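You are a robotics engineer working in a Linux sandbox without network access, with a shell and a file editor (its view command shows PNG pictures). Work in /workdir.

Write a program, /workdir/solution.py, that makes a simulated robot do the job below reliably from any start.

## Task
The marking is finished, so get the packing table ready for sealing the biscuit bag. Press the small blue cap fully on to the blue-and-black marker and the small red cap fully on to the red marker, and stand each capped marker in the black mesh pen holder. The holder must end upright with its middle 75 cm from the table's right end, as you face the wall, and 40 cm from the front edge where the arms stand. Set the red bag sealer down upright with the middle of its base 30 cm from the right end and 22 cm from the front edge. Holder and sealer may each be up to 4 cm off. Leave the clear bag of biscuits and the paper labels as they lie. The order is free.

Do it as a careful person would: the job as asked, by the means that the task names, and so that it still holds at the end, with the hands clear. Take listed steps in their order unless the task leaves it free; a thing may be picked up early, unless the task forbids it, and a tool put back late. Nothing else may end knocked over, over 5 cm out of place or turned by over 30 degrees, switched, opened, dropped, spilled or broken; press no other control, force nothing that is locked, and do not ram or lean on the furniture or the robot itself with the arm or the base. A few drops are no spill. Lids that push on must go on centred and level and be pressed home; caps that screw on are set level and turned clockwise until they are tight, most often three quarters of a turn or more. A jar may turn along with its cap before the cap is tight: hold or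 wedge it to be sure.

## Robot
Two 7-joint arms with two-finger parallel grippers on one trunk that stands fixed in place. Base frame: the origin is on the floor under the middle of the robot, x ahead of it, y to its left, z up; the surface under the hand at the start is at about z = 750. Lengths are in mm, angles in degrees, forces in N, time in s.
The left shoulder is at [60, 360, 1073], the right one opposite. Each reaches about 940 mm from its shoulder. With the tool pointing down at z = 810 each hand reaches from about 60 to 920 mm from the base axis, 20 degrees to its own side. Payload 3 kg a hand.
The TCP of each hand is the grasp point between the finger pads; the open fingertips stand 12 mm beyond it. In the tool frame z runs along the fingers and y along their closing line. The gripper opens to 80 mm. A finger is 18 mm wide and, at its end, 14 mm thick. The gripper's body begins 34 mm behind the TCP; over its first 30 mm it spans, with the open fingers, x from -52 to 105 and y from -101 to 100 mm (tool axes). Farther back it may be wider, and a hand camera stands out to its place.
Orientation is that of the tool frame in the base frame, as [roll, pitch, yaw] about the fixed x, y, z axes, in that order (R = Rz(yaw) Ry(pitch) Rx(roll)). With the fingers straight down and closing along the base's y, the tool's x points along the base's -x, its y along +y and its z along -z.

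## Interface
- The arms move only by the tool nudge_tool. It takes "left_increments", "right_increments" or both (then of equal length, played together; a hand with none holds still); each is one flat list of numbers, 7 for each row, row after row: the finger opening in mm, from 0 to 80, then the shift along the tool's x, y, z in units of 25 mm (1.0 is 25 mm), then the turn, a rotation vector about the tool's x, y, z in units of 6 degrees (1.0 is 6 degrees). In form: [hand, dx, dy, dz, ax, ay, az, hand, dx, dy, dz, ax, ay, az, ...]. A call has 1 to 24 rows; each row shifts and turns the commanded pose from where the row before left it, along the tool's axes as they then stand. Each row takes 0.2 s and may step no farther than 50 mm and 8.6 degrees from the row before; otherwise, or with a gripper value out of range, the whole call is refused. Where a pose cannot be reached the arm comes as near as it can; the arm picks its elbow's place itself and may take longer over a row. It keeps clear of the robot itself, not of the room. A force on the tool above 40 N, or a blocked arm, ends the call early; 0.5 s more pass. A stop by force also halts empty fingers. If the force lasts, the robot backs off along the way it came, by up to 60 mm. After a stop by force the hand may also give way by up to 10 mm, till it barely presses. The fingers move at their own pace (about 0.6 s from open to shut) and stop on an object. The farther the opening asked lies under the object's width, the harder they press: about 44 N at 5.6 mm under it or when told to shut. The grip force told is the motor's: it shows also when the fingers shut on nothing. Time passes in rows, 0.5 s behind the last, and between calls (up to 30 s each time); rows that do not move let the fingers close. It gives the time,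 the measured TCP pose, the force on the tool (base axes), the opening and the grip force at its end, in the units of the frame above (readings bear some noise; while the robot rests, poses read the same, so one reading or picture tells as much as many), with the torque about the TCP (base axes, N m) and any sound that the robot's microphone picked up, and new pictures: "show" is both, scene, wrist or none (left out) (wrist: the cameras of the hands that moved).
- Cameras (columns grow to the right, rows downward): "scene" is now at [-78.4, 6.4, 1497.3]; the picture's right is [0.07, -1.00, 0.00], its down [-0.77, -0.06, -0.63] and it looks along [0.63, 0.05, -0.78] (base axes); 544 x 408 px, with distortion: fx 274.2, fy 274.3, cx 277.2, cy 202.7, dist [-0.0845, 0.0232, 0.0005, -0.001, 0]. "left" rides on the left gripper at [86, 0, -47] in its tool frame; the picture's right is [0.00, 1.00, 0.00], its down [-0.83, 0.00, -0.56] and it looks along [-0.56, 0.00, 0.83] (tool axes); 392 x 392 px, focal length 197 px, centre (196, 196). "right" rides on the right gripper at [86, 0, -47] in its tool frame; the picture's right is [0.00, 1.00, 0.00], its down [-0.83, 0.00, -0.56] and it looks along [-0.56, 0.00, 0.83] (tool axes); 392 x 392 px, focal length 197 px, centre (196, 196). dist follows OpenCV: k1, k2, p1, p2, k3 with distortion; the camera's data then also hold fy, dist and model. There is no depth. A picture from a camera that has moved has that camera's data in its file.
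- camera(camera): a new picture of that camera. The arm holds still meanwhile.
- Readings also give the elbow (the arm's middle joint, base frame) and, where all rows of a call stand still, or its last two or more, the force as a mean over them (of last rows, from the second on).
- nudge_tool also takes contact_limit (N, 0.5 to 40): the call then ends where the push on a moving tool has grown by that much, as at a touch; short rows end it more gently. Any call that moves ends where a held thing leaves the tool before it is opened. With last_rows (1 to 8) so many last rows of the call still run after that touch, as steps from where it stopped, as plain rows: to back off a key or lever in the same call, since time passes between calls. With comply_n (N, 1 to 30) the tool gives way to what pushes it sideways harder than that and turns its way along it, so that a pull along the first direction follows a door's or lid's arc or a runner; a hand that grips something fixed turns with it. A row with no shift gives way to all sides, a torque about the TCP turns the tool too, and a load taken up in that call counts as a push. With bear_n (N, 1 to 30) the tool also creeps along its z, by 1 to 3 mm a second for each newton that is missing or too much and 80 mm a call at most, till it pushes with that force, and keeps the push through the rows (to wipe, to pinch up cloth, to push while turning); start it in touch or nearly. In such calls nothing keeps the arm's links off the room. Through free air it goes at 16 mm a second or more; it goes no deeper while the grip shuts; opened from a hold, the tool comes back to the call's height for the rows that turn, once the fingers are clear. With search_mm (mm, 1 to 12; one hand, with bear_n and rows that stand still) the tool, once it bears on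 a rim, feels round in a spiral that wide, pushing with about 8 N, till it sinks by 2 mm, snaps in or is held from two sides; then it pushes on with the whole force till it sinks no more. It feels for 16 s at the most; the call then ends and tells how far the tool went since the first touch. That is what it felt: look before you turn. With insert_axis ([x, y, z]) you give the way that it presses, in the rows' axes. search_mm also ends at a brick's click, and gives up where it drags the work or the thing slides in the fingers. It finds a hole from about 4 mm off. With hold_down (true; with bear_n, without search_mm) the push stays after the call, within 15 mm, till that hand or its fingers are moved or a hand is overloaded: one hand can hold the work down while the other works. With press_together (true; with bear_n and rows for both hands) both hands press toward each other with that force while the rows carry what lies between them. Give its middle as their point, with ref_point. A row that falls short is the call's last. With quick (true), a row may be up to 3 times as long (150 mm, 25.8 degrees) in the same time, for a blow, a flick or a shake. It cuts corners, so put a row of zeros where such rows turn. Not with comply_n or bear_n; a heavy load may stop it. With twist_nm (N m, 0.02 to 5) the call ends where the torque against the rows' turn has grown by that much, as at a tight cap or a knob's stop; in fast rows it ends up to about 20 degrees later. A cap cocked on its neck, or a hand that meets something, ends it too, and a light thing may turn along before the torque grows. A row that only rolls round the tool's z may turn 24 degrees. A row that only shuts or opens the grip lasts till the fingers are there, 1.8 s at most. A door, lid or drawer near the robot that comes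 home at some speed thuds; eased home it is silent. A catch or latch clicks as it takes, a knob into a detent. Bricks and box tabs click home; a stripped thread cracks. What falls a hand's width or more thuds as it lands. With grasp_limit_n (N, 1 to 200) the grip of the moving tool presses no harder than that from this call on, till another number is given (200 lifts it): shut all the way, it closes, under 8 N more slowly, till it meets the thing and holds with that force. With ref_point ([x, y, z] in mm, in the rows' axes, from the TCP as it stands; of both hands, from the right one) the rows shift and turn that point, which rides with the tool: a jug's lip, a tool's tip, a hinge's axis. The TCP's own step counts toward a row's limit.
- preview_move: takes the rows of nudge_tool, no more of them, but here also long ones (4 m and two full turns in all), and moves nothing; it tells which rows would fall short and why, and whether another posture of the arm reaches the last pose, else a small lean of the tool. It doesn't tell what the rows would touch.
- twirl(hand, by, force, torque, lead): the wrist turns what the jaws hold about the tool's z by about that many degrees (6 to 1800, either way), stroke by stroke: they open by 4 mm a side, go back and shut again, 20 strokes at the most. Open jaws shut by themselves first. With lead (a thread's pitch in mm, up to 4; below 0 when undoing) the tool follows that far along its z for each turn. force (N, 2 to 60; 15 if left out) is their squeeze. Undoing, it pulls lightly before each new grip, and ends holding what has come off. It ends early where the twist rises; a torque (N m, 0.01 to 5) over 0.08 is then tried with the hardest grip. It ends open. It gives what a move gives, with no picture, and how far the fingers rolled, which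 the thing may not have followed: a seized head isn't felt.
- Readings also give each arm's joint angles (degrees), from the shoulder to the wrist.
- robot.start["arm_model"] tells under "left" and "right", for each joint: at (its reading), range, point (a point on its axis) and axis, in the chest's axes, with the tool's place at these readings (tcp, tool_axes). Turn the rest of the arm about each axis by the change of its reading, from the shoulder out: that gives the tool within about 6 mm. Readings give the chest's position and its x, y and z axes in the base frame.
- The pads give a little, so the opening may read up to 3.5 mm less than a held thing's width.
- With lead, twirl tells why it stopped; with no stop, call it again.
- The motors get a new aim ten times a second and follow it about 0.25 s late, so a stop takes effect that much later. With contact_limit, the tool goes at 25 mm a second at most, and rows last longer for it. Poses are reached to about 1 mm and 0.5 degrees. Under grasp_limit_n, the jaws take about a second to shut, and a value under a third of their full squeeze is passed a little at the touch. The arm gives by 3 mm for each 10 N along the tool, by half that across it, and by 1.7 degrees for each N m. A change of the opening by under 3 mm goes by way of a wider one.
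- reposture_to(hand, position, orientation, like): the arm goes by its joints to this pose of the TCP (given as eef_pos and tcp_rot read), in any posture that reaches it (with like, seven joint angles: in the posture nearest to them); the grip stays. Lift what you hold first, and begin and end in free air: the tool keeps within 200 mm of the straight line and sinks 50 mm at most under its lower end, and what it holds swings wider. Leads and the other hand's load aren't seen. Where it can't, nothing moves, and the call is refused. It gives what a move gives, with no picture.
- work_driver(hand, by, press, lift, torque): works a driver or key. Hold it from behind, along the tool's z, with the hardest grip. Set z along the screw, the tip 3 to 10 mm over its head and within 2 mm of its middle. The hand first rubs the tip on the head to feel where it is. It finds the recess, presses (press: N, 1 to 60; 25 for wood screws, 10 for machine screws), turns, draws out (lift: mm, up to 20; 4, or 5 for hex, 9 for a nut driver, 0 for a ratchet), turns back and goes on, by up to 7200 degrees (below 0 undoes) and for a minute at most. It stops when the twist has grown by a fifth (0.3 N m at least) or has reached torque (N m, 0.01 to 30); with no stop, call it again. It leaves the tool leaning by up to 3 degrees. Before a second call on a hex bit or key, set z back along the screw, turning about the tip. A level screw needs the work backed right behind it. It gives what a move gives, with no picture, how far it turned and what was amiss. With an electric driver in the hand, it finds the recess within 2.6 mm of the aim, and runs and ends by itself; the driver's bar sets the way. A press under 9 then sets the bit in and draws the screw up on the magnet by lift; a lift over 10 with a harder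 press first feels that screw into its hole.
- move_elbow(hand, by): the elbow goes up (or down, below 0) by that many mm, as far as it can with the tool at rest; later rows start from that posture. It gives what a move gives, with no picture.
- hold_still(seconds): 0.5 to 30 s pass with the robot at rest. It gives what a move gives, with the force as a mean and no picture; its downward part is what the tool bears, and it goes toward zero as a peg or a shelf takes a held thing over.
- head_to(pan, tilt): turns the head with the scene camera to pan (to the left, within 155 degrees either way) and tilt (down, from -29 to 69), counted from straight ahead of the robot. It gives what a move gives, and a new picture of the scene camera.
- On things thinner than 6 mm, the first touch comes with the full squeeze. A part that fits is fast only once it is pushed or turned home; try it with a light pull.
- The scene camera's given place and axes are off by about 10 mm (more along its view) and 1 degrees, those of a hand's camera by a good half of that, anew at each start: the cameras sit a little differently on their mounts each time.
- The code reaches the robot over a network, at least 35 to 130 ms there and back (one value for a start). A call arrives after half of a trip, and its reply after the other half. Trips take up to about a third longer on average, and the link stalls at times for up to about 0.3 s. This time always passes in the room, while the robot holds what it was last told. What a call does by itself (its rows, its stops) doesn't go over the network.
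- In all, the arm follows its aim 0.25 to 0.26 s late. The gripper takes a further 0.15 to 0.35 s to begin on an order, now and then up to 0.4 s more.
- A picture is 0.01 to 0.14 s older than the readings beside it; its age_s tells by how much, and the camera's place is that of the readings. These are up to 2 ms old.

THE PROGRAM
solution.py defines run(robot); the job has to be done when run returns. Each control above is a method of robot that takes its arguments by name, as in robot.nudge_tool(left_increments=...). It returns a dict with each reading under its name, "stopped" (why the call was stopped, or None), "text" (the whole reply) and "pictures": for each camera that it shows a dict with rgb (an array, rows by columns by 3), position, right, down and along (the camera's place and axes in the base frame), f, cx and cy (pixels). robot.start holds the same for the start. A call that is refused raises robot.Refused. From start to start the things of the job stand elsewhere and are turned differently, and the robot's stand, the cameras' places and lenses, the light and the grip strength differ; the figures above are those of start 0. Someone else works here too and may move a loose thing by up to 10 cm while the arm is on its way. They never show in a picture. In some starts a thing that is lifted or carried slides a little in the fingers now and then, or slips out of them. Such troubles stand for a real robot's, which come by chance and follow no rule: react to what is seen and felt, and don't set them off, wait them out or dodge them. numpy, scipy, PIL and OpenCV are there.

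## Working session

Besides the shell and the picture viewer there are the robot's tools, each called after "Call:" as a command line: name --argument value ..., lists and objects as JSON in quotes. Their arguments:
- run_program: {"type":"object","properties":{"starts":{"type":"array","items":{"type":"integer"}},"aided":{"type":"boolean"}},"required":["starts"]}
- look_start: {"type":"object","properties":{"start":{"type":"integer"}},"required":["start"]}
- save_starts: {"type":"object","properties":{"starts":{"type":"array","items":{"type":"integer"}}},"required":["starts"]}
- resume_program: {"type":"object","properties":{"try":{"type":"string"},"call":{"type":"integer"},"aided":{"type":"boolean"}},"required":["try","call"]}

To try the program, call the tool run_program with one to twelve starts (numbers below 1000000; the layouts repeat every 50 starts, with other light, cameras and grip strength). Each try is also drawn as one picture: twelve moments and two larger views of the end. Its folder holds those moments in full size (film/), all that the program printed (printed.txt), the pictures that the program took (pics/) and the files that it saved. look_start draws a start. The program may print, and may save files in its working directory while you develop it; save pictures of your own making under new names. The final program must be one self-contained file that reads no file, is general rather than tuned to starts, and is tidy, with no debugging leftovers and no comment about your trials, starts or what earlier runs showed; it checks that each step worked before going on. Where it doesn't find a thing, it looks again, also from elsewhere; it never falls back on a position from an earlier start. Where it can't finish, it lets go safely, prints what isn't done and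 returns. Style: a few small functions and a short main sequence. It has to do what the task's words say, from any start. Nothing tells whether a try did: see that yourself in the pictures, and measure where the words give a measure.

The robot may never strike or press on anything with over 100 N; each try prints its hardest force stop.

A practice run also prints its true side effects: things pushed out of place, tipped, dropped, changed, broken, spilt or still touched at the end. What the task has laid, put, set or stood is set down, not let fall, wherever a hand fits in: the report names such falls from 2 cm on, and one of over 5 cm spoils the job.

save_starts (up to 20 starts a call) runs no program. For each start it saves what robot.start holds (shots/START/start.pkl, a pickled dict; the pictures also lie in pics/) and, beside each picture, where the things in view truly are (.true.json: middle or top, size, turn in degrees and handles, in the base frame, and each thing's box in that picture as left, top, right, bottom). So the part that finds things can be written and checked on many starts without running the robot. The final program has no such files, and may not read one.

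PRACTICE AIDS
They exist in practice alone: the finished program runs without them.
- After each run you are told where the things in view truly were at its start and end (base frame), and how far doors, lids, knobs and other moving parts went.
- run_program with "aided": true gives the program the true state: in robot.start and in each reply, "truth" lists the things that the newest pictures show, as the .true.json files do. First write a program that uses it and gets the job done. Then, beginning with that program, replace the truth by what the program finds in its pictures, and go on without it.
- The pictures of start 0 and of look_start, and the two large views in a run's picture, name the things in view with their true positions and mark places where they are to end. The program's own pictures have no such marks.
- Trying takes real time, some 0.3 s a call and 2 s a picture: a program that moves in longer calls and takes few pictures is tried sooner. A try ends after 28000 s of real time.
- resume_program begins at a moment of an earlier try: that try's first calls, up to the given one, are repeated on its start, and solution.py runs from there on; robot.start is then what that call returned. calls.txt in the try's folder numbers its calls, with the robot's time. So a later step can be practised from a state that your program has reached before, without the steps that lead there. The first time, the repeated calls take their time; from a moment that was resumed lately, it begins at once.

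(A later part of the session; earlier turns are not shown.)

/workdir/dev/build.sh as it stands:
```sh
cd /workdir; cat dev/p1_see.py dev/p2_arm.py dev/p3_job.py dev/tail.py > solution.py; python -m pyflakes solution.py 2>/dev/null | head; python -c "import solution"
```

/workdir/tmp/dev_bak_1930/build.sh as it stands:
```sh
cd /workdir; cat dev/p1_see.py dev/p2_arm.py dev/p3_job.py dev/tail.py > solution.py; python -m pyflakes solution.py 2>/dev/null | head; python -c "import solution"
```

```bash
cd /workdir/dev; sed -n 300,600p p3_job.py; cat tail.py; cat faults.py; cat ed.py
```

```text
            set_down(arm, product([home, *free_spots(arm.cell)[:12]], (0, 45, -45, 90, -90, 180)))
    if arm.load:
        touch_down(arm, raised(arm.pose, arm.taken_at[2, 3] - arm.pose[2, 3]), 6 if arm.load.kind == "sealer" else 2.5)
        let_go(arm)


def carry(cell, thing, spots):
    """Carry the holder or the sealer to the first of these points of the table that can be done."""
    arm, bag = cell.left if thing.kind == "holder" else cell.right, cell.things["bag"].pose
    swing = thing.pose[:3, 0] * (10 if thing.kind == "sealer" else 0)  # the sealer swings back as it hangs
    lay_down(arm)
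    stand_by(arm.other)
    pick(arm, thing, onward=lambda G: [raised(G, 45), raised(pose(spots[0] - thing.pose[:3, 3]) @ G, 45)])
    lift = LIFT
    if thing.kind == "sealer" and bag is not None and cord_crosses(cell.views, bag):
        lift = CORD_LIFT
        arm.move(raised(arm.taken_at, lift), 10)
    set_down(arm, product(spots + swing, (0, 20, -20, 45, -45, 90, -90)), lift)
    sight(cell, thing, [arm.look()])


def handy_places(arm, thing):
    """Free spots, each with a turn, at which this arm could take the thing for its work."""
    def awkward(spot, turn):
        return min((awkwardness(arm, G) for G in grasps(thing, shifted(thing.pose, spot, turn) @ thing.pose)[:4]
                    if arm.can_do([raised(G, HOVER), G], 15, JAWS[thing.kind], [thing, arm.other])), default=np.inf)

    places = list(product(free_spots(arm.cell)[:20:2], range(-150, 181, 30)))
    costs = [awkward(*place) + number / 6 for number, place in enumerate(places)]
    return [places[number] for number in np.argsort(costs) if costs[number] < np.inf]


def make_handy(arm, thing):
    """Move a rod that the arm cannot take as it lies to a better place, or else move its big neighbour away."""
    cell, places = arm.cell, handy_places(arm, thing)
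    for wanted, helper in product([places[:1], places[4:5], []] if places else [], (arm, arm.other)):
        moves = [np.eye(4)] + [shifted(thing.pose, *place) for place in wanted]
        lay_down(helper)
        stand_by(helper.other)
        with suppress(NoWay):
            pick(helper, thing, True, lambda G: [raised(move @ G, 45) for move in moves])
        if helper.load:
            return set_down(helper, places)
    big = min((cell.things["holder"], cell.things["sealer"]), key=lambda big: big.distance(thing.pose[None, :3, 3]))
    away = heading(big.pose[:3, 3] - thing.pose[:3, 3])
    spots = [big.pose[:3, 3] + pose(turn=Z * (away + turn))[:3, 0] * 110 for turn in (0, 40, -40, 80, -80)]
    return carry(cell, big, sorted(spots, key=lambda spot: max(0, norm(spot[:2]) - 820)))


def fetch(arm, thing):
    """Have a marker or a cap in this hand, gripped so that it can be worked with."""
    for _ in range(3):
        if arm.load is thing:
            return
        lay_down(arm)
        stand_by(arm.other)
        try:
            pick(arm, thing)
        except NoWay:
            make_handy(arm, thing)
    if arm.load is not thing:
        raise Setback(f"the {thing.name} cannot be reached")


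# ---------------------------------------------------------------- capping and standing a marker

STAND_OFF = 44.0
# Sideways shifts with which the cap is offered, in the marker's frame; both are measured anew at each (0, 0).
OFFERS = ((0, 0), (0, 2), (0, -2), (0, 0), (1.8, 1), (-1.8, -1), (1.8, -1), (-1.8, 1), (0, 0), (0, 3.8), (0, -3.8))


def cap_hand(cell, marker_pose, roll, gap, aside=(0, 0)):
    """The left hand's pose that puts the cap this far before its seat on the marker."""
    return marker_pose @ pose((*aside, gap), Z * roll) @ SEATED @ inv(cell.left.hold)


def meet(cell):
    """Bring marker and cap face to face, low over free table, the hands crossed; returns the roll between them."""
    left, right = cell.left, cell.right
    for margin, height, spot, roll in product((25, 8), (85, 150), free_spots(cell, film=0), (-90, 90)):
        T = aimed(spot + Z * height, Y + Z, Z)
        mine = T @ inv(right.hold)
        way = [cap_hand(cell, T, roll, *at) for at in ((STAND_OFF + 30,), side_view(roll), (STAND_OFF,), (-10,))]
        if (right.can_do([mine, mine @ pose(Z * -50)], margin, 25, [left])
                and left.can_do(way, margin, 10, [right])):
            with suppress(NoWay):
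                left.reach([way])
                right.reach([[mine]])
                return roll
    raise NoWay("no room to bring the hands together")


def side_view(roll):
    return 32, (-36, -30 * np.sign(roll))


def measure_holds(cell, roll, afresh):
    """Each hand's camera shows how the other one's rod sits between the fingers.

    The cap shows less well, so how it was picked up still counts, unless it is to be measured afresh.
    """
    left, right = cell.left, cell.right
    marker_views = []
    for at in (side_view(roll), (STAND_OFF,)):
        left.move(cap_hand(cell, right.pose @ right.hold, roll, *at))
        own = left.look()
        marker_views.append(own.relative_to(right.pose))
    cap_views = [view.relative_to(left.pose) for view in (own, right.look())]
    before = right.hold, left.hold
    right.hold = find_hold(right.load.shape, marker_views, right.hold, (16, 6), 21)
    DBG('hold', right, before[0])
    seen = find_hold(left.load.shape, cap_views, left.hold, (8, 10), 12 if afresh else 0)
    if not afresh:
        seen[0, 3] = (seen[0, 3] + left.hold[0, 3]) / 2
    left.hold = seen
    DBG('hold', left, before[1])


def gap_left(cell):
    """How far the cap still is from its seat."""
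    return (inv(cell.right.pose @ cell.right.hold) @ cell.left.pose @ cell.left.hold)[2, 3] - CAP_SEAT


def press_cap_on(cell, roll):
    """Feel the tip into the cap and press until it snaps home; returns whether it did."""
    left, right = cell.left, cell.right
    cell.snapped = False
    for number, aside in enumerate(OFFERS):
        if aside == (0, 0):
            measure_holds(cell, roll, number > 0 or is_lying(left.taken_at @ left.hold))
        marker = right.pose @ right.hold
        left.settle(cap_hand(cell, marker, roll, 30, aside))
        if not left.move(cap_hand(cell, marker, roll, 16, aside), 2, contact_limit=3) or gap_left(cell) < 19:
            for force in (13, 10):
                left.move(cap_hand(cell, marker, roll, -14, aside), 2, contact_limit=force)
                DBG('press', left, aside, gap_left(cell), cell.snapped)
                if cell.snapped and abs(left.read("force") @ marker[:3, 2]) > 8:
                    break
        if cell.snapped:
            left.move(pose(marker[:3, 2] * abs(left.read("force") @ marker[:3, 2]) / 3) @ left.pose)
            return True
        DBG('miss', left, aside, gap_left(cell))
        left.move(cap_hand(cell, marker, roll, 34, aside), 8)
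    return False


def cap_marker(cell, marker, cap):
    """Put a marker's cap on, and leave the marker hanging by its cap from the left hand."""
    left, right = cell.left, cell.right
    for arm, thing in ((right, marker), (left, cap)) * 2:
        fetch(arm, thing)
    if left.load is not cap:
        raise Setback("the hands keep getting in each other's way")
    stand_by(right)
    if not press_cap_on(cell, meet(cell)):
        if is_lying(left.taken_at @ left.hold):
            left.hold = left.hold @ END_FOR_END
        raise Setback(f"the {cap.name} did not go on")
    marker.set_capped(True)
    right.load = None
    left.load, left.hold = marker, centred(left.hold @ inv(SEATED))
    left.taken_at = hand_down(left.pose[:3, 3], -90, -55)
    right.set_fingers(26)
    right.move(right.pose @ pose(Z * -50))


def ways_in(cell):
    """For each free corner of the holder: poses of the marker above the rim, and leaning in that corner."""
    left, holder = cell.left, cell.things["holder"].pose
    toward = left.shoulder - holder[:3, 3]
    feet = [holder @ pose(turn=Z * corner) @ pose((21, 0, HOLDER_FLOOR + 0.8), Y * 11) for corner in range(45, 360, 90)]
    feet = [T for T in feet if all(apart(T @ pose(Z * TIP), other.pose) > 30 for other in cell.stowed())]
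    ways = []
    for slant, foot, roll in product((0, 16), feet, range(0, 360, 30)):
        above = pose(turn=np.cross(Z, toward) / norm(toward[:2]) * slant) @ foot
        above[:3, 3] = foot[:3, 3] + Z * 108
        way = [T @ pose(Z * TIP, Z * roll) for T in (above, foot)]
        ways.append((slant + awkwardness(left, way[1] @ inv(left.hold)), way))
    return [way for _, way in sorted(ways, key=lambda pair: pair[0])]


def side_look(cell):
    """A view of the holder and of the marker above it, from the right hand and along the left one's closing line."""
    line, holder = cell.left.pose[:3, 1], cell.things["holder"].pose[:3, 3]
    yaw = heading(line * np.sign(line @ (holder - cell.right.shoulder)))
    cell.right.opening = OPEN
    cell.right.reach([[hand_down(holder + place(pose(turn=Z * (yaw + off)), (-back, 0, up)), yaw + off, pitch)]
                      for off, (back, up, pitch) in product((0, -20, 20, -40, 40, -60, 60),
                                                            ((230, 300, 25), (260, 380, 20), (320, 400, 25)))])
    return cell.right.look()


def stand_marker(cell, marker):
    """Lower the marker that hangs from the left hand into the holder and let it go."""
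    left, holder = cell.left, cell.things["holder"]
    for _ in range(4):
        stand_by(cell.right)
        ways = ways_in(cell)
        way = ways[left.reach([[T @ inv(left.hold) for T in way] for way in ways], [holder])]
        before, hold, views = holder.pose, left.hold, [side_look(cell), left.look()]
        sight(cell, holder, views)
        left.hold = find_hold(marker.shape, [view.relative_to(left.pose) for view in views], hold, (6, 10), 48)
        DBG('hold', left, hold)
        if apart(before, holder.pose) > 10 or apart(hold, left.hold) > 10:
            continue
        above, goal = (pose(holder.pose[:3, 3] - before[:3, 3]) @ T @ inv(left.hold) for T in way)
        left.settle(above, 2)
        high = touch_down(left, goal, 2)
        DBG('floor', left, high)
        if abs(high) < 13:
            marker.in_holder = inv(holder.pose) @ left.pose @ left.hold
            let_go(left)
            if not shows_in_holder(cell, marker, [cell.right.look(), left.look()], needed=1):
                raise Setback(f"the {marker.name} is not seen in the holder")
            return
        left.move(above)
    raise Setback(f"the {marker.name} did not go into the holder")


# ---------------------------------------------------------------- the job

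ROUNDS, TRIES = 30, 7


def do(cell, thing):
    if thing.kind != "marker":
        return carry(cell, thing, [cell.goal(thing)])
    if thing.capped:
        fetch(cell.left, thing)
    else:
        cap_marker(cell, thing, cell.things[f"{thing.colour} cap"])
    return stand_marker(cell, thing)


def undone(cell):
    """The things that are not yet as they should be, in the order of the work."""
    def in_place(thing):
        if thing.kind == "marker":
            return thing.in_holder is not None
        return thing.pose is not None and norm(thing.pose[:3, 3] - cell.goal(thing)) < 24

    things = [cell.things[name] for name in ("holder", "blue marker", "red marker", "sealer")]
    return [thing for thing in things if not in_place(thing)]


def recover(cell):
    for arm in (cell.left, cell.right):
        lay_down(arm)
        with suppress(cell.robot.Refused):
            withdraw(arm)


def run(robot):
    cell, tries, troubled = Cell(robot), Counter(), False
    DBG('cell', cell)
    for _ in range(ROUNDS):
        try:
            if troubled:
                recover(cell)
                troubled = False
            survey(cell)
            work = [thing for thing in undone(cell) if tries[thing] < TRIES]
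            if not work:
                break
            for thing in sorted(work, key=lambda thing: tries[thing] // 3):
                tries[thing] += 1
                do(cell, thing)
        except (Setback, robot.Refused) as setback:
            DBG('setback', cell.left, setback)
            troubled = True
    if troubled:
        with suppress(Setback, robot.Refused):
            recover(cell)
    left_over = ", ".join(thing.name for thing in undone(cell))
    print(f"Not done: {left_over}." if left_over else "The table is ready.")


# ---------------------------------------------------------------- development only
import pickle as _pickle, time as _time, traceback as _tb
np.set_printoptions(precision=1, suppress=True, linewidth=170)
_run = run
WATCH = True


class _Spy:
    def __init__(self, robot):
        self._r, self.start, self.Refused, self.log = robot, robot.start, robot.Refused, []
        self.truth = {t["name"]: t for t in robot.start.get("truth", [])}

    cell, last, faults, shifts = None, {}, [], []

    def watch(self, kw, reply):
        for arm in (self.cell.left, self.cell.right):
            if arm.load and arm.side + "_increments" in kw:
                tr = {t["name"]: t for t in self._r.camera(camera=arm.side).get("truth") or []}
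                t = tr.get(_NAMES[arm.load.name])
                tool = pose(reply[arm.side + "_eef_pos"], Rotation.from_euler("xyz", reply[arm.side + "_tcp_rot"], True).as_rotvec(True))
                if t:
                    p = place(inv(tool), t["centre"])
                    key = arm.side, arm.load.name
                    ref = self.last.get(key, place(arm.hold, Z * {"holder": 46, "sealer": 39}.get(arm.load.kind, 0)))
                    if norm(p - ref) > ({"cap": 2.4, "marker": 4.5}.get(arm.load.kind, 9)):
                        print(len(self.log), "SLID", key, ref, "->", p, "w", reply[arm.side + "_gripper_width"], "z", round(tool[2, 3]), "down", -tool[2, :3], t.get("tilt"))
                        ref = p
                    self.last[key] = ref

    def inject(self, kw):
        """a test of the recoveries: open the fingers on the way"""
        import inspect
        what, where, share = self.faults[0]
        stack = ">".join(f.function for f in inspect.stack()[::-1])
        for arm in (self.cell.left, self.cell.right):
            key = arm.side + "_increments"
            if arm.load and arm.load.name == what and where in stack and key in kw:
                rows = np.reshape(kw[key], (-1, 7))[:15]
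                k = int(share * len(rows))
                rows = np.vstack([rows[:k], np.zeros((4, 7)), np.zeros((5, 7))])
                rows[k:k + 4, 0] = arm.load.width + 9
                kw[key] = rows.ravel().tolist()
                print(len(self.log) + 1, "FAULT", self.faults.pop(0))

    def __getattr__(self, name):
        def call(**kw):
            if name == "nudge_tool" and self.faults:
                self.inject(kw)
            try:
                reply = getattr(self._r, name)(**kw)
            except self.Refused as e:
                self.log.append((name, kw, str(e)))
                raise
            self.log.append((name, kw, dict(reply)))
            for t in reply.get("truth") or []:
                self.truth[t["name"]] = t
            if WATCH and name == "nudge_tool" and self.cell and self.truth and type(self._r).__name__ != "Replay":
                self.watch(kw, reply)
            if reply.get("stopped") and "as much as was asked" not in reply["stopped"]:
                print(len(self.log), "STOP", reply["stopped"])
            heard = [l for l in reply.get("text", "").splitlines() if "heard" in l and "snap" not in l]
            if heard:
                print(len(self.log), heard)
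            return reply
        return call


def run(robot):
    global SPY
    SPY = _Spy(robot)
    t0 = _time.process_time()
    plan = FAULTS.get(round(robot.start["left_eef_pos"][0] + 1000 * round(robot.start["right_eef_pos"][1])), [])
    SPY.faults, SPY.shifts = [f for f in plan if isinstance(f[1], str)], [f for f in plan if not isinstance(f[1], str)]
    try:
        _run(SPY)
    except Exception as e:
        print(len(SPY.log), "EXC", repr(e), ">".join(f"{x.name}" for x in _tb.extract_tb(e.__traceback__)[2:]), _tb.extract_tb(e.__traceback__)[-1].lineno)
        for cam in ("left", "right", "scene"):
            SPY.camera(camera=cam)
    _pickle.dump((dict(robot.start), SPY.log), open("log.pkl", "wb"))
    print("calls", len(SPY.log), "pics", sum(n == "camera" for n, _, _ in SPY.log), "cpu", round(_time.process_time() - t0))


_NAMES = {'sealer': 'bag sealer', 'holder': 'mesh pen holder', 'blue marker': 'blue marker pen', 'red marker': 'red marker pen', 'blue cap': 'blue marker cap', 'red cap': 'red marker cap'}


def DBG(tag, arm, *a):
    n = len(SPY.log)
    if tag == 'cell':
        SPY.cell = arm
    elif tag == 'press' and a[2]:
        pass
    elif tag == 'floor' and abs(a[0]) < 4:
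        pass
    elif tag == 'hold':
        t = SPY.truth.get(_NAMES[arm.load.name])
        d, T = inv(a[0]) @ arm.hold, arm.pose @ arm.hold
        if norm(d[:3, 3]) > 4 or norm(turn_between(np.eye(4), d)) > 3 or (t and norm(((T[:3, 3] - t['centre']) @ T[:3, :3])[:2]) > (3.5 if arm.load.capped else 1.8)):
          print(n, 'hold', arm.load.name, 'd', d[[0, 2], 3], round(turn_between(np.eye(4), d)[1], 1), *find_hold.dbg,
              *(('err', (T[:3, 3] - t['centre']) @ T[:3, :3]) if t else ()))
    elif tag == 'setback':
        print(n, 'SETBACK', a[0], '>'.join(x.name for x in _tb.extract_tb(a[0].__traceback__)[1:]))
    else:
        print(n, tag, *[round(x, 1) if isinstance(x, float) else x for x in a], 'F', arm.read('force') @ arm.pose[:3, :3])


_do = do


def do(cell, thing):
    for shift in list(SPY.shifts):
        name, by, when = (*shift, shift[0])[:3]
        if when.split()[0] == thing.name.split()[0] and cell.things[name].pose is not None:
            SPY.shifts.remove(shift)
            cell.put(cell.things[name], pose((*by, 0)) @ cell.things[name].pose)
            print(len(SPY.log), "SHIFT", name, by)
    return _do(cell, thing)


FAULTS = {}
"""python faults.py "{22:[('blue marker','stand_by',1)], ...}" : build solution.py with test faults"""
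import sys,pickle,os
F={}
for s,plan in eval(sys.argv[1]).items():
    d=pickle.load(open(f'/workdir/shots/{s}/start.pkl','rb')); F[round(d["left_eef_pos"][0]+1000*round(d["right_eef_pos"][1]))]=plan
os.system('sh /workdir/dev/build.sh'); open('/workdir/solution.py','a').write(f'FAULTS = {F}\n')
class Ed:
    def __init__(e,f): e.f=f; e.s=open('/workdir/dev/'+f).read()
    def rep(e,a,b):
        assert e.s.count(a)==1,(e.s.count(a),a)
        e.s=e.s.replace(a,b); return e
    def between(e,a,b,new):
        i=e.s.index(a); j=e.s.index(b,i) if b else len(e.s); e.s=e.s[:i]+new+e.s[j:]; return e
    def save(e): open('/workdir/dev/'+e.f,'w').write(e.s)
```

```bash
cd /workdir/dev; export OMP_NUM_THREADS=1 OPENBLAS_NUM_THREADS=1
python faults.py "{7:[('blue marker','stand_marker>touch_down',0.0),('red cap','measure_holds',0.5)], 2:[('blue marker','meet',0.9),('sealer','set_down>reach',0.5)], 3:[('red marker','stand_marker>reach',0.85)]}"; tail -2 ../solution.py
```

```text
FAULTS = {}
FAULTS = {-245452: [('blue marker', 'stand_marker>touch_down', 0.0), ('red cap', 'measure_holds', 0.5)], -223502: [('blue marker', 'meet', 0.9), ('sealer', 'set_down>reach', 0.5)], -151369: [('red marker', 'stand_marker>reach', 0.85)]}
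```

Call:
run_program --starts '[7,2,3]' --aided true

```text
start 7: the program ran to its end; ended at 2137 s after 1066 calls; force stops 0; side effects: none; picture: runs/025_start7/film.png
truly, at the start (base frame, mm): mesh pen holder middle [679.0, 261.0, 796.0], turned -138.0 degrees; packing table top [690.0, 50.0, 750.0], turned -90.0 degrees; blue marker pen middle [405.0, 130.0, 755.0], turned -90.0 degrees; red marker pen middle [535.0, -200.0, 755.0], turned -90.0 degrees; bag sealer middle [763.0, -283.0, 789.0], turned -65.0 degrees; sealer arm middle [733.0, -219.0, 920.0], turned to 0.1 degrees (shut 0.0, open 70.0); blue marker cap middle [600.0, 150.0, 763.0], turned -90.0 degrees; sticky label middle [569.0, 237.0, 752.0], turned -59.0 degrees; red marker cap middle [570.0, -150.0, 763.0], turned -90.0 degrees; pillow biscuit middle [540.0, 16.0, 767.0], turned 23.0 degrees; chocolate tart middle [554.0, 18.0, 756.0], turned -72.0 degrees; pillow biscuit middle [509.0, 21.0, 755.0], turned -69.0 degrees; pillow biscuit middle [527.0, 15.0, 755.0], turned 16.0 degrees; pillow biscuit middle [534.0, -6.0, 765.0], turned 32.0 degrees; pillow biscuit middle [532.0, 0.0, 755.0], turned 27.0 degrees; pillow biscuit middle [587.0, 4.0, 755.0], turned -52.0 degrees
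truly, at the end (base frame, mm): mesh pen holder middle [748.0, 130.0, 796.0], turned -138.0 degrees; packing table top [690.0, 50.0, 750.0], turned -90.0 degrees; blue marker pen middle [740.0, 150.0, 810.0], turned 51.0 degrees; red marker pen middle [535.0, -201.0, 755.0], turned -92.0 degrees; bag sealer middle [565.0, -319.0, 791.0], turned -45.0 degrees; sealer arm middle [513.0, -269.0, 920.0], turned to 0.1 degrees (shut 0.0, open 70.0); sticky label middle [569.0, 237.0, 752.0], turned -59.0 degrees; sealer timer dial middle [655.0, -410.0, 784.0], turned to 77.1 degrees (shut 0.0, open 270.0); blue marker cap middle [768.0, 168.0, 855.0], turned 150.0 degrees; red marker cap middle [575.0, -72.0, 761.0], turned 144.0 degrees; pillow biscuit middle [544.0, -56.0, 755.0], turned -102.0 degrees; chocolate tart middle [560.0, -32.0, 766.0], turned -33.0 degrees; pillow biscuit middle [540.0, 16.0, 767.0], turned 23.0 degrees; pillow biscuit middle [509.0, 21.0, 755.0], turned -69.0 degrees; pillow biscuit middle [527.0, 15.0, 755.0], turned 16.0 degrees; chocolate tart middle [554.0, 18.0, 756.0], turned -72.0 degrees
truly, parts that move: sealer arm turns from 0 (shut) to 70 (open) degrees: 0.1 at the start, 0 to 4.6 on the way, 0.1 at the end; sealer timer dial turns from 0 (shut) to 270 (open) degrees: 77.1 at the start, 77.1 to 77.1 on the way, 77.1 at the end; sealer switch pin slides from 0 (shut) to 5 (open) mm: -0 at the start, -0 to -0 on the way, -0 at the end
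ard: thud']
67 SETBACK the blue marker slipped out of the fingers do>do>stand_marker>touch_down>move>play
101 FAULT ('red cap', 'measure_holds', 0.5)
101 SLID ('left', 'red cap') [-0.6  0.   4.7] -> [ -3.4 122.5  78.6] w 0.2 z 903 down [-0.   0.7  0.7] 119
101 ['heard: thud']
101 SETBACK the red cap slipped out of the fingers do>do>cap_marker>press_cap_on>measure_holds>move>play
148 SLID ('right', 'sealer') [-40.2   1.  216.5] -> [-30.6  -0.  217.9] w 36.9 z 1010 down [0. 0. 1.] 2
188 SLID ('left', 'holder') [-0.5 36.9 27. ] -> [ -7.6 -37.3  25.2] w 3.0 z 843 down [-0.3 -0.   1. ] 2
193 SETBACK the red cap cannot be reached do>do>cap_marker>fetch
270 SLID ('right', 'sealer') [-30.6  -0.  217.9] -> [-39.8  -0.4 216.6] w 36.9 z 1028 down [-0. -0.  1.] 1
296 SETBACK the red cap cannot be reached do>do>cap_marker>fetch
317 SLID ('left', 'holder') [ -7.6 -37.3  25.2] -> [-6.4 37.3 25.4] w 2.8 z 843 down [-0.3  0.   1. ] 2
386 SLID ('left', 'holder') [-6.4 37.3 25.4] -> [ -7.4 -37.   25.8] w 2.8 z 844 down [-0.3 -0.   1. ] 2
409 SLID ('right', 'sealer') [-39.8  -0.4 216.6] -> [-32.1  -0.1 211.7] w 37.1 z 1002 down [ 0. -0.  1.] 1
433 SETBACK the red cap cannot be reached do>do>cap_marker>fetch
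453 SLID ('right', 'sealer') [-32.1  -0.1 211.7] -> [-25.9   1.9 221.8] w 37.0 z 1027 down [-0. -0.  1.] 5
468 SLID ('left', 'holder') [ -7.4 -37.   25.8] -> [-6.4 36.9 26.7] w 2.8 z 844 down [-0.3  0.   1. ] 2
523 SLID ('left', 'holder') [-6.4 36.9 26.7] -> [ -7.8 -37.1  27.2] w 2.7 z 845 down [-0.3  0.   1. ] 2
569 SETBACK the red cap cannot be reached do>do>cap_marker>fetch
594 SLID ('right', 'sealer') [-25.9   1.9 221.8] -> [-28.6  -0.3 212.8] w 36.9 z 1004 down [ 0. -0.  1.] 0
607 SLID ('left', 'holder') [ -7.8 -37.1  27.2] -> [-7.7 36.8 25.5] w 2.5 z 843 down [-0.3 -0.   1. ] 2
661 SLID ('left', 'holder') [-7.7 36.8 25.5] -> [ -8.  -37.5  25.8] w 2.7 z 843 down [-0.3 -0.   1. ] 2
711 SETBACK the red cap cannot be reached do>do>cap_marker>fetch
732 SLID ('left', 'holder') [ -8.  -37.5  25.8] -> [-6.5 37.  26.4] w 2.9 z 843 down [-0.3 -0.   1. ] 2
806 SLID ('left', 'holder') [-6.5 37.  26.4] -> [ -7.7 -37.2  27.3] w 2.6 z 845 down [-0.3  0.   1. ] 2
827 SLID ('right', 'sealer') [-28.6  -0.3 212.8] -> [-36.7  -0.7 217.1] w 37.1 z 1027 down [-0.  0.  1.] 1
854 SETBACK the red cap cannot be reached do>do>cap_marker>fetch
889 SLID ('left', 'holder') [ -7.7 -37.2  27.3] -> [-6.  37.  26.3] w 2.8 z 843 down [-0.3  0.   1. ] 2
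Not done: red marker.
calls 902 pics 123 cpu 451

start 2: the program ran to its end; ended at 485 s after 304 calls; force stops 0; side effects: none; picture: runs/025_start2/film.png
truly, at the start (base frame, mm): mesh pen holder middle [703.0, 298.0, 796.0], turned -77.0 degrees; packing table top [740.0, 50.0, 750.0], turned -90.0 degrees; blue marker pen middle [455.0, 130.0, 755.0], turned -90.0 degrees; red marker pen middle [585.0, -200.0, 755.0], turned -91.0 degrees; bag sealer middle [799.0, -219.0, 789.0], turned 49.0 degrees; sealer arm middle [753.0, -272.0, 919.0], turned to 0.1 degrees (shut 0.0, open 70.0); red marker cap middle [620.0, -150.0, 763.0], turned -90.0 degrees; pillow biscuit middle [594.0, -56.0, 755.0], turned -102.0 degrees; chocolate tart middle [610.0, -32.0, 766.0], turned -33.0 degrees; pillow biscuit middle [599.0, -36.0, 755.0], turned -68.0 degrees; pillow biscuit middle [584.0, -6.0, 765.0], turned 32.0 degrees; pillow biscuit middle [584.0, -17.0, 755.0], turned -3.0 degrees; pillow biscuit middle [634.0, -20.0, 755.0], turned -60.0 degrees; pillow biscuit middle [604.0, -10.0, 755.0], turned 20.0 degrees; pillow biscuit middle [622.0, -5.0, 755.0], turned -2.0 degrees; pillow biscuit middle [590.0, 16.0, 767.0], turned 23.0 degrees
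truly, at the end (base frame, mm): mesh pen holder middle [800.0, 136.0, 796.0], turned -76.0 degrees; packing table top [740.0, 50.0, 750.0], turned -90.0 degrees; blue marker pen middle [767.0, 157.0, 818.0], turned -2.0 degrees; red marker pen middle [780.0, 102.0, 818.0], turned -32.0 degrees; bag sealer middle [618.0, -312.0, 789.0], turned 47.0 degrees; sealer arm middle [570.0, -364.0, 920.0], turned to -0.0 degrees (shut 0.0, open 70.0); sealer timer dial middle [705.0, -218.0, 780.0], turned to 77.1 degrees (shut 0.0, open 270.0); sticky label middle [620.0, 237.0, 752.0], turned -59.0 degrees; blue marker cap middle [753.0, 164.0, 871.0], turned -72.0 degrees; red marker cap middle [772.0, 91.0, 873.0], turned -84.0 degrees; pillow biscuit middle [594.0, -56.0, 755.0], turned -103.0 degrees; chocolate tart middle [610.0, -32.0, 766.0], turned -33.0 degrees; pillow biscuit middle [560.0, 20.0, 755.0], turned -71.0 degrees; pillow biscuit middle [590.0, 16.0, 767.0], turned 23.0 degrees; pillow biscuit middle [577.0, 15.0, 755.0], turned 15.0 degrees
truly, parts that move: sealer arm turns from 0 (shut) to 70 (open) degrees: 0.1 at the start, 0 to 1.2 on the way, -0 at the end; sealer timer dial turns from 0 (shut) to 270 (open) degrees: 77.1 at the start, 77.1 to 77.1 on the way, 77.1 at the end; sealer switch pin slides from 0 (shut) to 5 (open) mm: -0 at the start, -0 to -0 on the way, -0 at the end
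44 FAULT ('blue marker', 'meet', 0.9)
44 SLID ('right', 'blue marker') [0.7 0.  8.1] -> [-22.1 144.2 174.6] w 0.1 z 872 down [ 0.5 -0.1  0.8] 90
44 SETBACK the blue marker slipped out of the fingers do>do>cap_marker>meet>reach>play
69 SLID ('right', 'blue marker') [-22.1 144.2 174.6] -> [1.5 0.4 7.9] w 8.6 z 785 down [-0. -0.  1.] 90
116 SETBACK the red marker was missed do>do>cap_marker>fetch>pick
139 SETBACK the red marker was missed do>do>cap_marker>fetch>pick
211 SLID ('right', 'sealer') [-40.   -0.2 216. ] -> [-29.    0.3 218.1] w 36.5 z 1027 down [-0. -0.  1.] 3
212 FAULT ('sealer', 'set_down>reach', 0.5)
212 SLID ('right', 'sealer') [-29.    0.3 218.1] -> [-25.9   0.5 234.4] w 45.8 z 1024 down [-0.  0.  1.] 0
212 SETBACK the right arm met something on its way do>do>carry>set_down>reach
236 SLID ('right', 'sealer') [-25.9   0.5 234.4] -> [-31.2   0.1 219.7] w 36.7 z 1027 down [-0. -0.  1.] 3
The table is ready.
calls 249 pics 51 cpu 52

start 3: the program ran to its end; ended at 341 s after 219 calls; force stops 0; side effects: none; picture: runs/025_start3/film.png
truly, at the start (base frame, mm): mesh pen holder middle [699.0, 282.0, 796.0], turned 34.0 degrees; packing table top [690.0, 50.0, 750.0], turned -90.0 degrees; blue marker pen middle [405.0, 130.0, 755.0], turned -90.0 degrees; red marker pen middle [535.0, -200.0, 755.0], turned -90.0 degrees; bag sealer middle [720.0, -243.0, 789.0], turned -120.0 degrees; sealer arm middle [755.0, -182.0, 919.0], turned to 0.1 degrees (shut 0.0, open 70.0); red marker cap middle [570.0, -150.0, 763.0], turned -90.0 degrees; blue marker cap middle [600.0, 150.0, 763.0], turned -90.0 degrees; sticky label middle [570.0, 237.0, 752.0], turned -59.0 degrees; backing paper middle [570.0, 237.0, 750.0], turned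 -59.0 degrees; chocolate tart middle [560.0, -32.0, 766.0], turned -33.0 degrees; pillow biscuit middle [544.0, -56.0, 755.0], turned -102.0 degrees; pillow biscuit middle [534.0, -6.0, 765.0], turned 32.0 degrees; pillow biscuit middle [534.0, -17.0, 755.0], turned -3.0 degrees; pillow biscuit middle [540.0, 16.0, 767.0], turned 23.0 degrees; pillow biscuit middle [554.0, -10.0, 755.0], turned 20.0 degrees
truly, at the end (base frame, mm): mesh pen holder middle [748.0, 136.0, 796.0], turned 35.0 degrees; packing table top [690.0, 50.0, 750.0], turned -90.0 degrees; blue marker pen middle [755.0, 174.0, 818.0], turned 175.0 degrees; red marker pen middle [786.0, 128.0, 818.0], turned -109.0 degrees; bag sealer middle [569.0, -314.0, 789.0], turned -120.0 degrees; sealer arm middle [605.0, -253.0, 920.0], turned to -0.0 degrees (shut 0.0, open 70.0); sticky label middle [570.0, 237.0, 752.0], turned -59.0 degrees; blue marker cap middle [758.0, 189.0, 872.0], turned -77.0 degrees; sealer timer dial middle [504.0, -424.0, 780.0], turned to 77.1 degrees (shut 0.0, open 270.0); red marker cap middle [801.0, 126.0, 872.0], turned -155.0 degrees; pillow biscuit middle [540.0, 16.0, 767.0], turned 23.0 degrees; pillow biscuit middle [509.0, 21.0, 755.0], turned -70.0 degrees; pillow biscuit middle [544.0, -56.0, 755.0], turned -102.0 degrees; chocolate tart middle [560.0, -32.0, 766.0], turned -32.0 degrees; pillow biscuit middle [527.0, 15.0, 755.0], turned 16.0 degrees; chocolate tart middle [554.0, 18.0, 756.0], turned -72.0 degrees
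truly, parts that move: sealer arm turns from 0 (shut) to 70 (open) degrees: 0.1 at the start, -0 to 0.4 on the way, -0 at the end; sealer timer dial turns from 0 (shut) to 270 (open) degrees: 77.1 at the start, 77.1 to 77.1 on the way, 77.1 at the end; sealer switch pin slides from 0 (shut) to 5 (open) mm: -0 at the start, -0 to -0 on the way, -0 at the end
115 FAULT ('red marker', 'stand_marker>reach', 0.85)
115 SLID ('left', 'red marker') [-0.1  0.  59.7] -> [ 88.1  51.1 209.9] w 0.0 z 984 down [0.2 0.1 1. ] 90
115 ['heard: thud, thud']
115 SETBACK the red marker slipped out of the fingers do>do>stand_marker>reach>play
136 SLID ('left', 'red marker') [ 88.1  51.1 209.9] -> [44.7  0.2 39.7] w 9.6 z 786 down [-0.5 -0.   0.8] 89
158 SLID ('right', 'sealer') [ 40.7  -1.1 217. ] -> [ 30.9   0.5 219.2] w 37.1 z 1029 down [-0. -0.  1.] 3
The table is ready.
calls 170 pics 35 cpu 38
```

View /workdir/runs/025_start7/film.png

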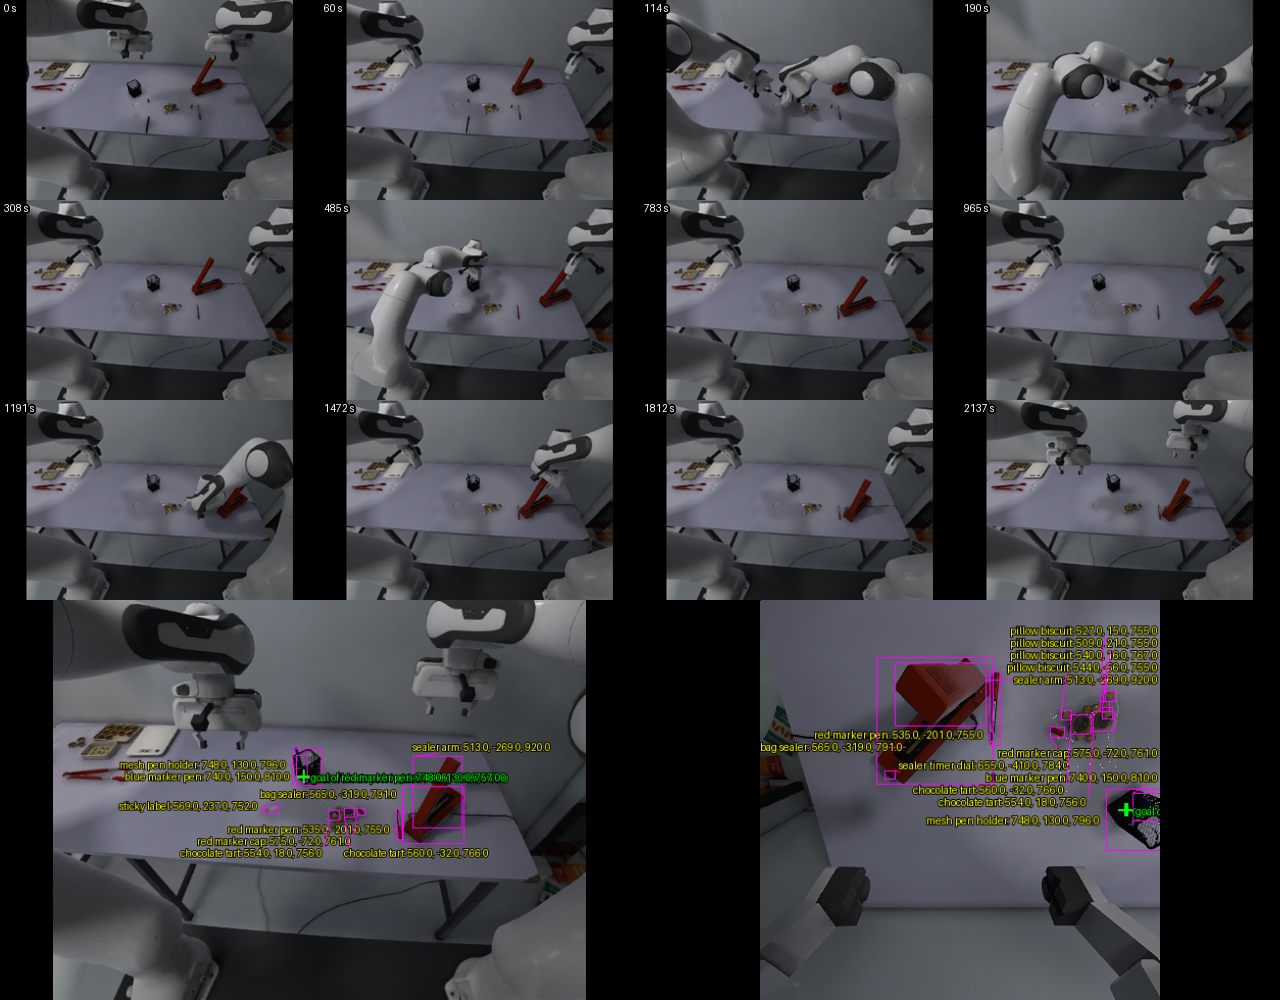

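```bash
cd /workdir/dev; cat t_pics.py replay.py calls.py; head -20 ../runs/025_start7/printed.txt; python calls.py 025_start7 98 130
```

```text
"""python t_pics.py RUN cols scale n1 n2 ... : pictures of camera calls (log numbering)"""
from util import *
start,log=pickle.load(open(sys.argv[1]+'/log.pkl','rb')); ims=[]; sc=float(sys.argv[3])
for n in sys.argv[4:]:
    p=list(log[int(n)-1][2]['pictures'].values())[0]; im=p['rgb'].astype(float); im=(im/np.median(im)*140).clip(0,255).astype(np.uint8)
    im=cv2.resize(im[...,::-1],None,fx=sc,fy=sc,interpolation=cv2.INTER_CUBIC); cv2.putText(im,n,(3,15),0,.5,(0,255,255),1); ims.append(im)
tile(ims,int(sys.argv[2]),'/workdir/tmp/f.png')
from util import *
class End(BaseException): pass
class Replay:
    class Refused(Exception): pass
    def __init__(s,run):
        s.start,s.log=pickle.load(open(run+'/log.pkl','rb')); s.n=0
    def __getattr__(s,name):
        def call(**kw):
            if s.n>=len(s.log): raise End(f'log ends; next {name}')
            n,k,r=s.log[s.n]; s.n+=1
            if n!=name or set(k)!=set(kw): raise End(f'diverged at {s.n}: {n} {list(k)} vs {name} {list(kw)}')
            return r
        return call
def replay(run,patch=None):
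    S=load('p1_see','p2_arm','p3_job','tail')
    if patch: patch(S)
    S.SPY=S._Spy(Replay(run))
    try: S._run(S.SPY)
    except End as e: print(e)
    return S
if __name__=='__main__': replay(sys.argv[1])
"""python dev/calls.py RUN first last: one line a call"""
from util import *
start,log=pickle.load(open(sys.argv[1]+'/log.pkl','rb'))
for i in range(int(sys.argv[2])-1,min(len(log),int(sys.argv[3]))):
    n,k,r=log[i]
    if n!='nudge_tool': print(i+1,n,k); continue
    for h in ('left','right'):
        if h+'_increments' in k:
            print(i+1,h[0],len(k[h+'_increments'])//7,r[h+'_eef_pos'],r[h+'_tcp_rot'],'F',r[h+'_force'],'T',r[h+'_ft_torque'],'w',r[h+'_gripper_width'],r[h+'_grip_force'],k.get('contact_limit',''),(r['stopped'] or '')[14:60])
67 FAULT ('blue marker', 'stand_marker>touch_down', 0.0)
67 SLID ('left', 'blue marker') [ 0.8  0.  59.7] -> [ 22.9 -12.7 165.8] w 0.0 z 986 down [ 0.2 -0.1  1. ] 15
67 ['heard: thud']
67 SETBACK the blue marker slipped out of the fingers do>do>stand_marker>touch_down>move>play
101 FAULT ('red cap', 'measure_holds', 0.5)
101 SLID ('left', 'red cap') [-0.6  0.   4.7] -> [ -3.4 122.5  78.6] w 0.2 z 903 down [-0.   0.7  0.7] 119
101 ['heard: thud']
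101 SETBACK the red cap slipped out of the fingers do>do>cap_marker>press_cap_on>measure_holds>move>play
148 SLID ('right', 'sealer') [-40.2   1.  216.5] -> [-30.6  -0.  217.9] w 36.9 z 1010 down [0. 0. 1.] 2
188 SLID ('left', 'holder') [-0.5 36.9 27. ] -> [ -7.6 -37.3  25.2] w 3.0 z 843 down [-0.3 -0.   1. ] 2
193 SETBACK the red cap cannot be reached do>do>cap_marker>fetch
270 SLID ('right', 'sealer') [-30.6  -0.  217.9] -> [-39.8  -0.4 216.6] w 36.9 z 1028 down [-0. -0.  1.] 1
296 SETBACK the red cap cannot be reached do>do>cap_marker>fetch
317 SLID ('left', 'holder') [ -7.6 -37.3  25.2] -> [-6.4 37.3 25.4] w 2.8 z 843 down [-0.3  0.   1. ] 2
386 SLID ('left', 'holder') [-6.4 37.3 25.4] -> [ -7.4 -37.   25.8] w 2.8 z 844 down [-0.3 -0.   1. ] 2
409 SLID ('right', 'sealer') [-39.8  -0.4 216.6] -> [-32.1  -0.1 211.7] w 37.1 z 1002 down [ 0. -0.  1.] 1
433 SETBACK the red cap cannot be reached do>do>cap_marker>fetch
453 SLID ('right', 'sealer') [-32.1  -0.1 211.7] -> [-25.9   1.9 221.8] w 37.0 z 1027 down [-0. -0.  1.] 5
468 SLID ('left', 'holder') [ -7.4 -37.   25.8] -> [-6.4 36.9 26.7] w 2.8 z 844 down [-0.3  0.   1. ] 2
523 SLID ('left', 'holder') [-6.4 36.9 26.7] -> [ -7.8 -37.1  27.2] w 2.7 z 845 down [-0.3  0.   1. ] 2Traceback (most recent call last):
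  File "/workdir/dev/calls.py", line 3, in <module>
    start,log=pickle.load(open(sys.argv[1]+'/log.pkl','rb'))
                          ~~~~^^^^^^^^^^^^^^^^^^^^^^^^^^^^^
FileNotFoundError: [Errno 2] No such file or directory: '025_start7/log.pkl'
```

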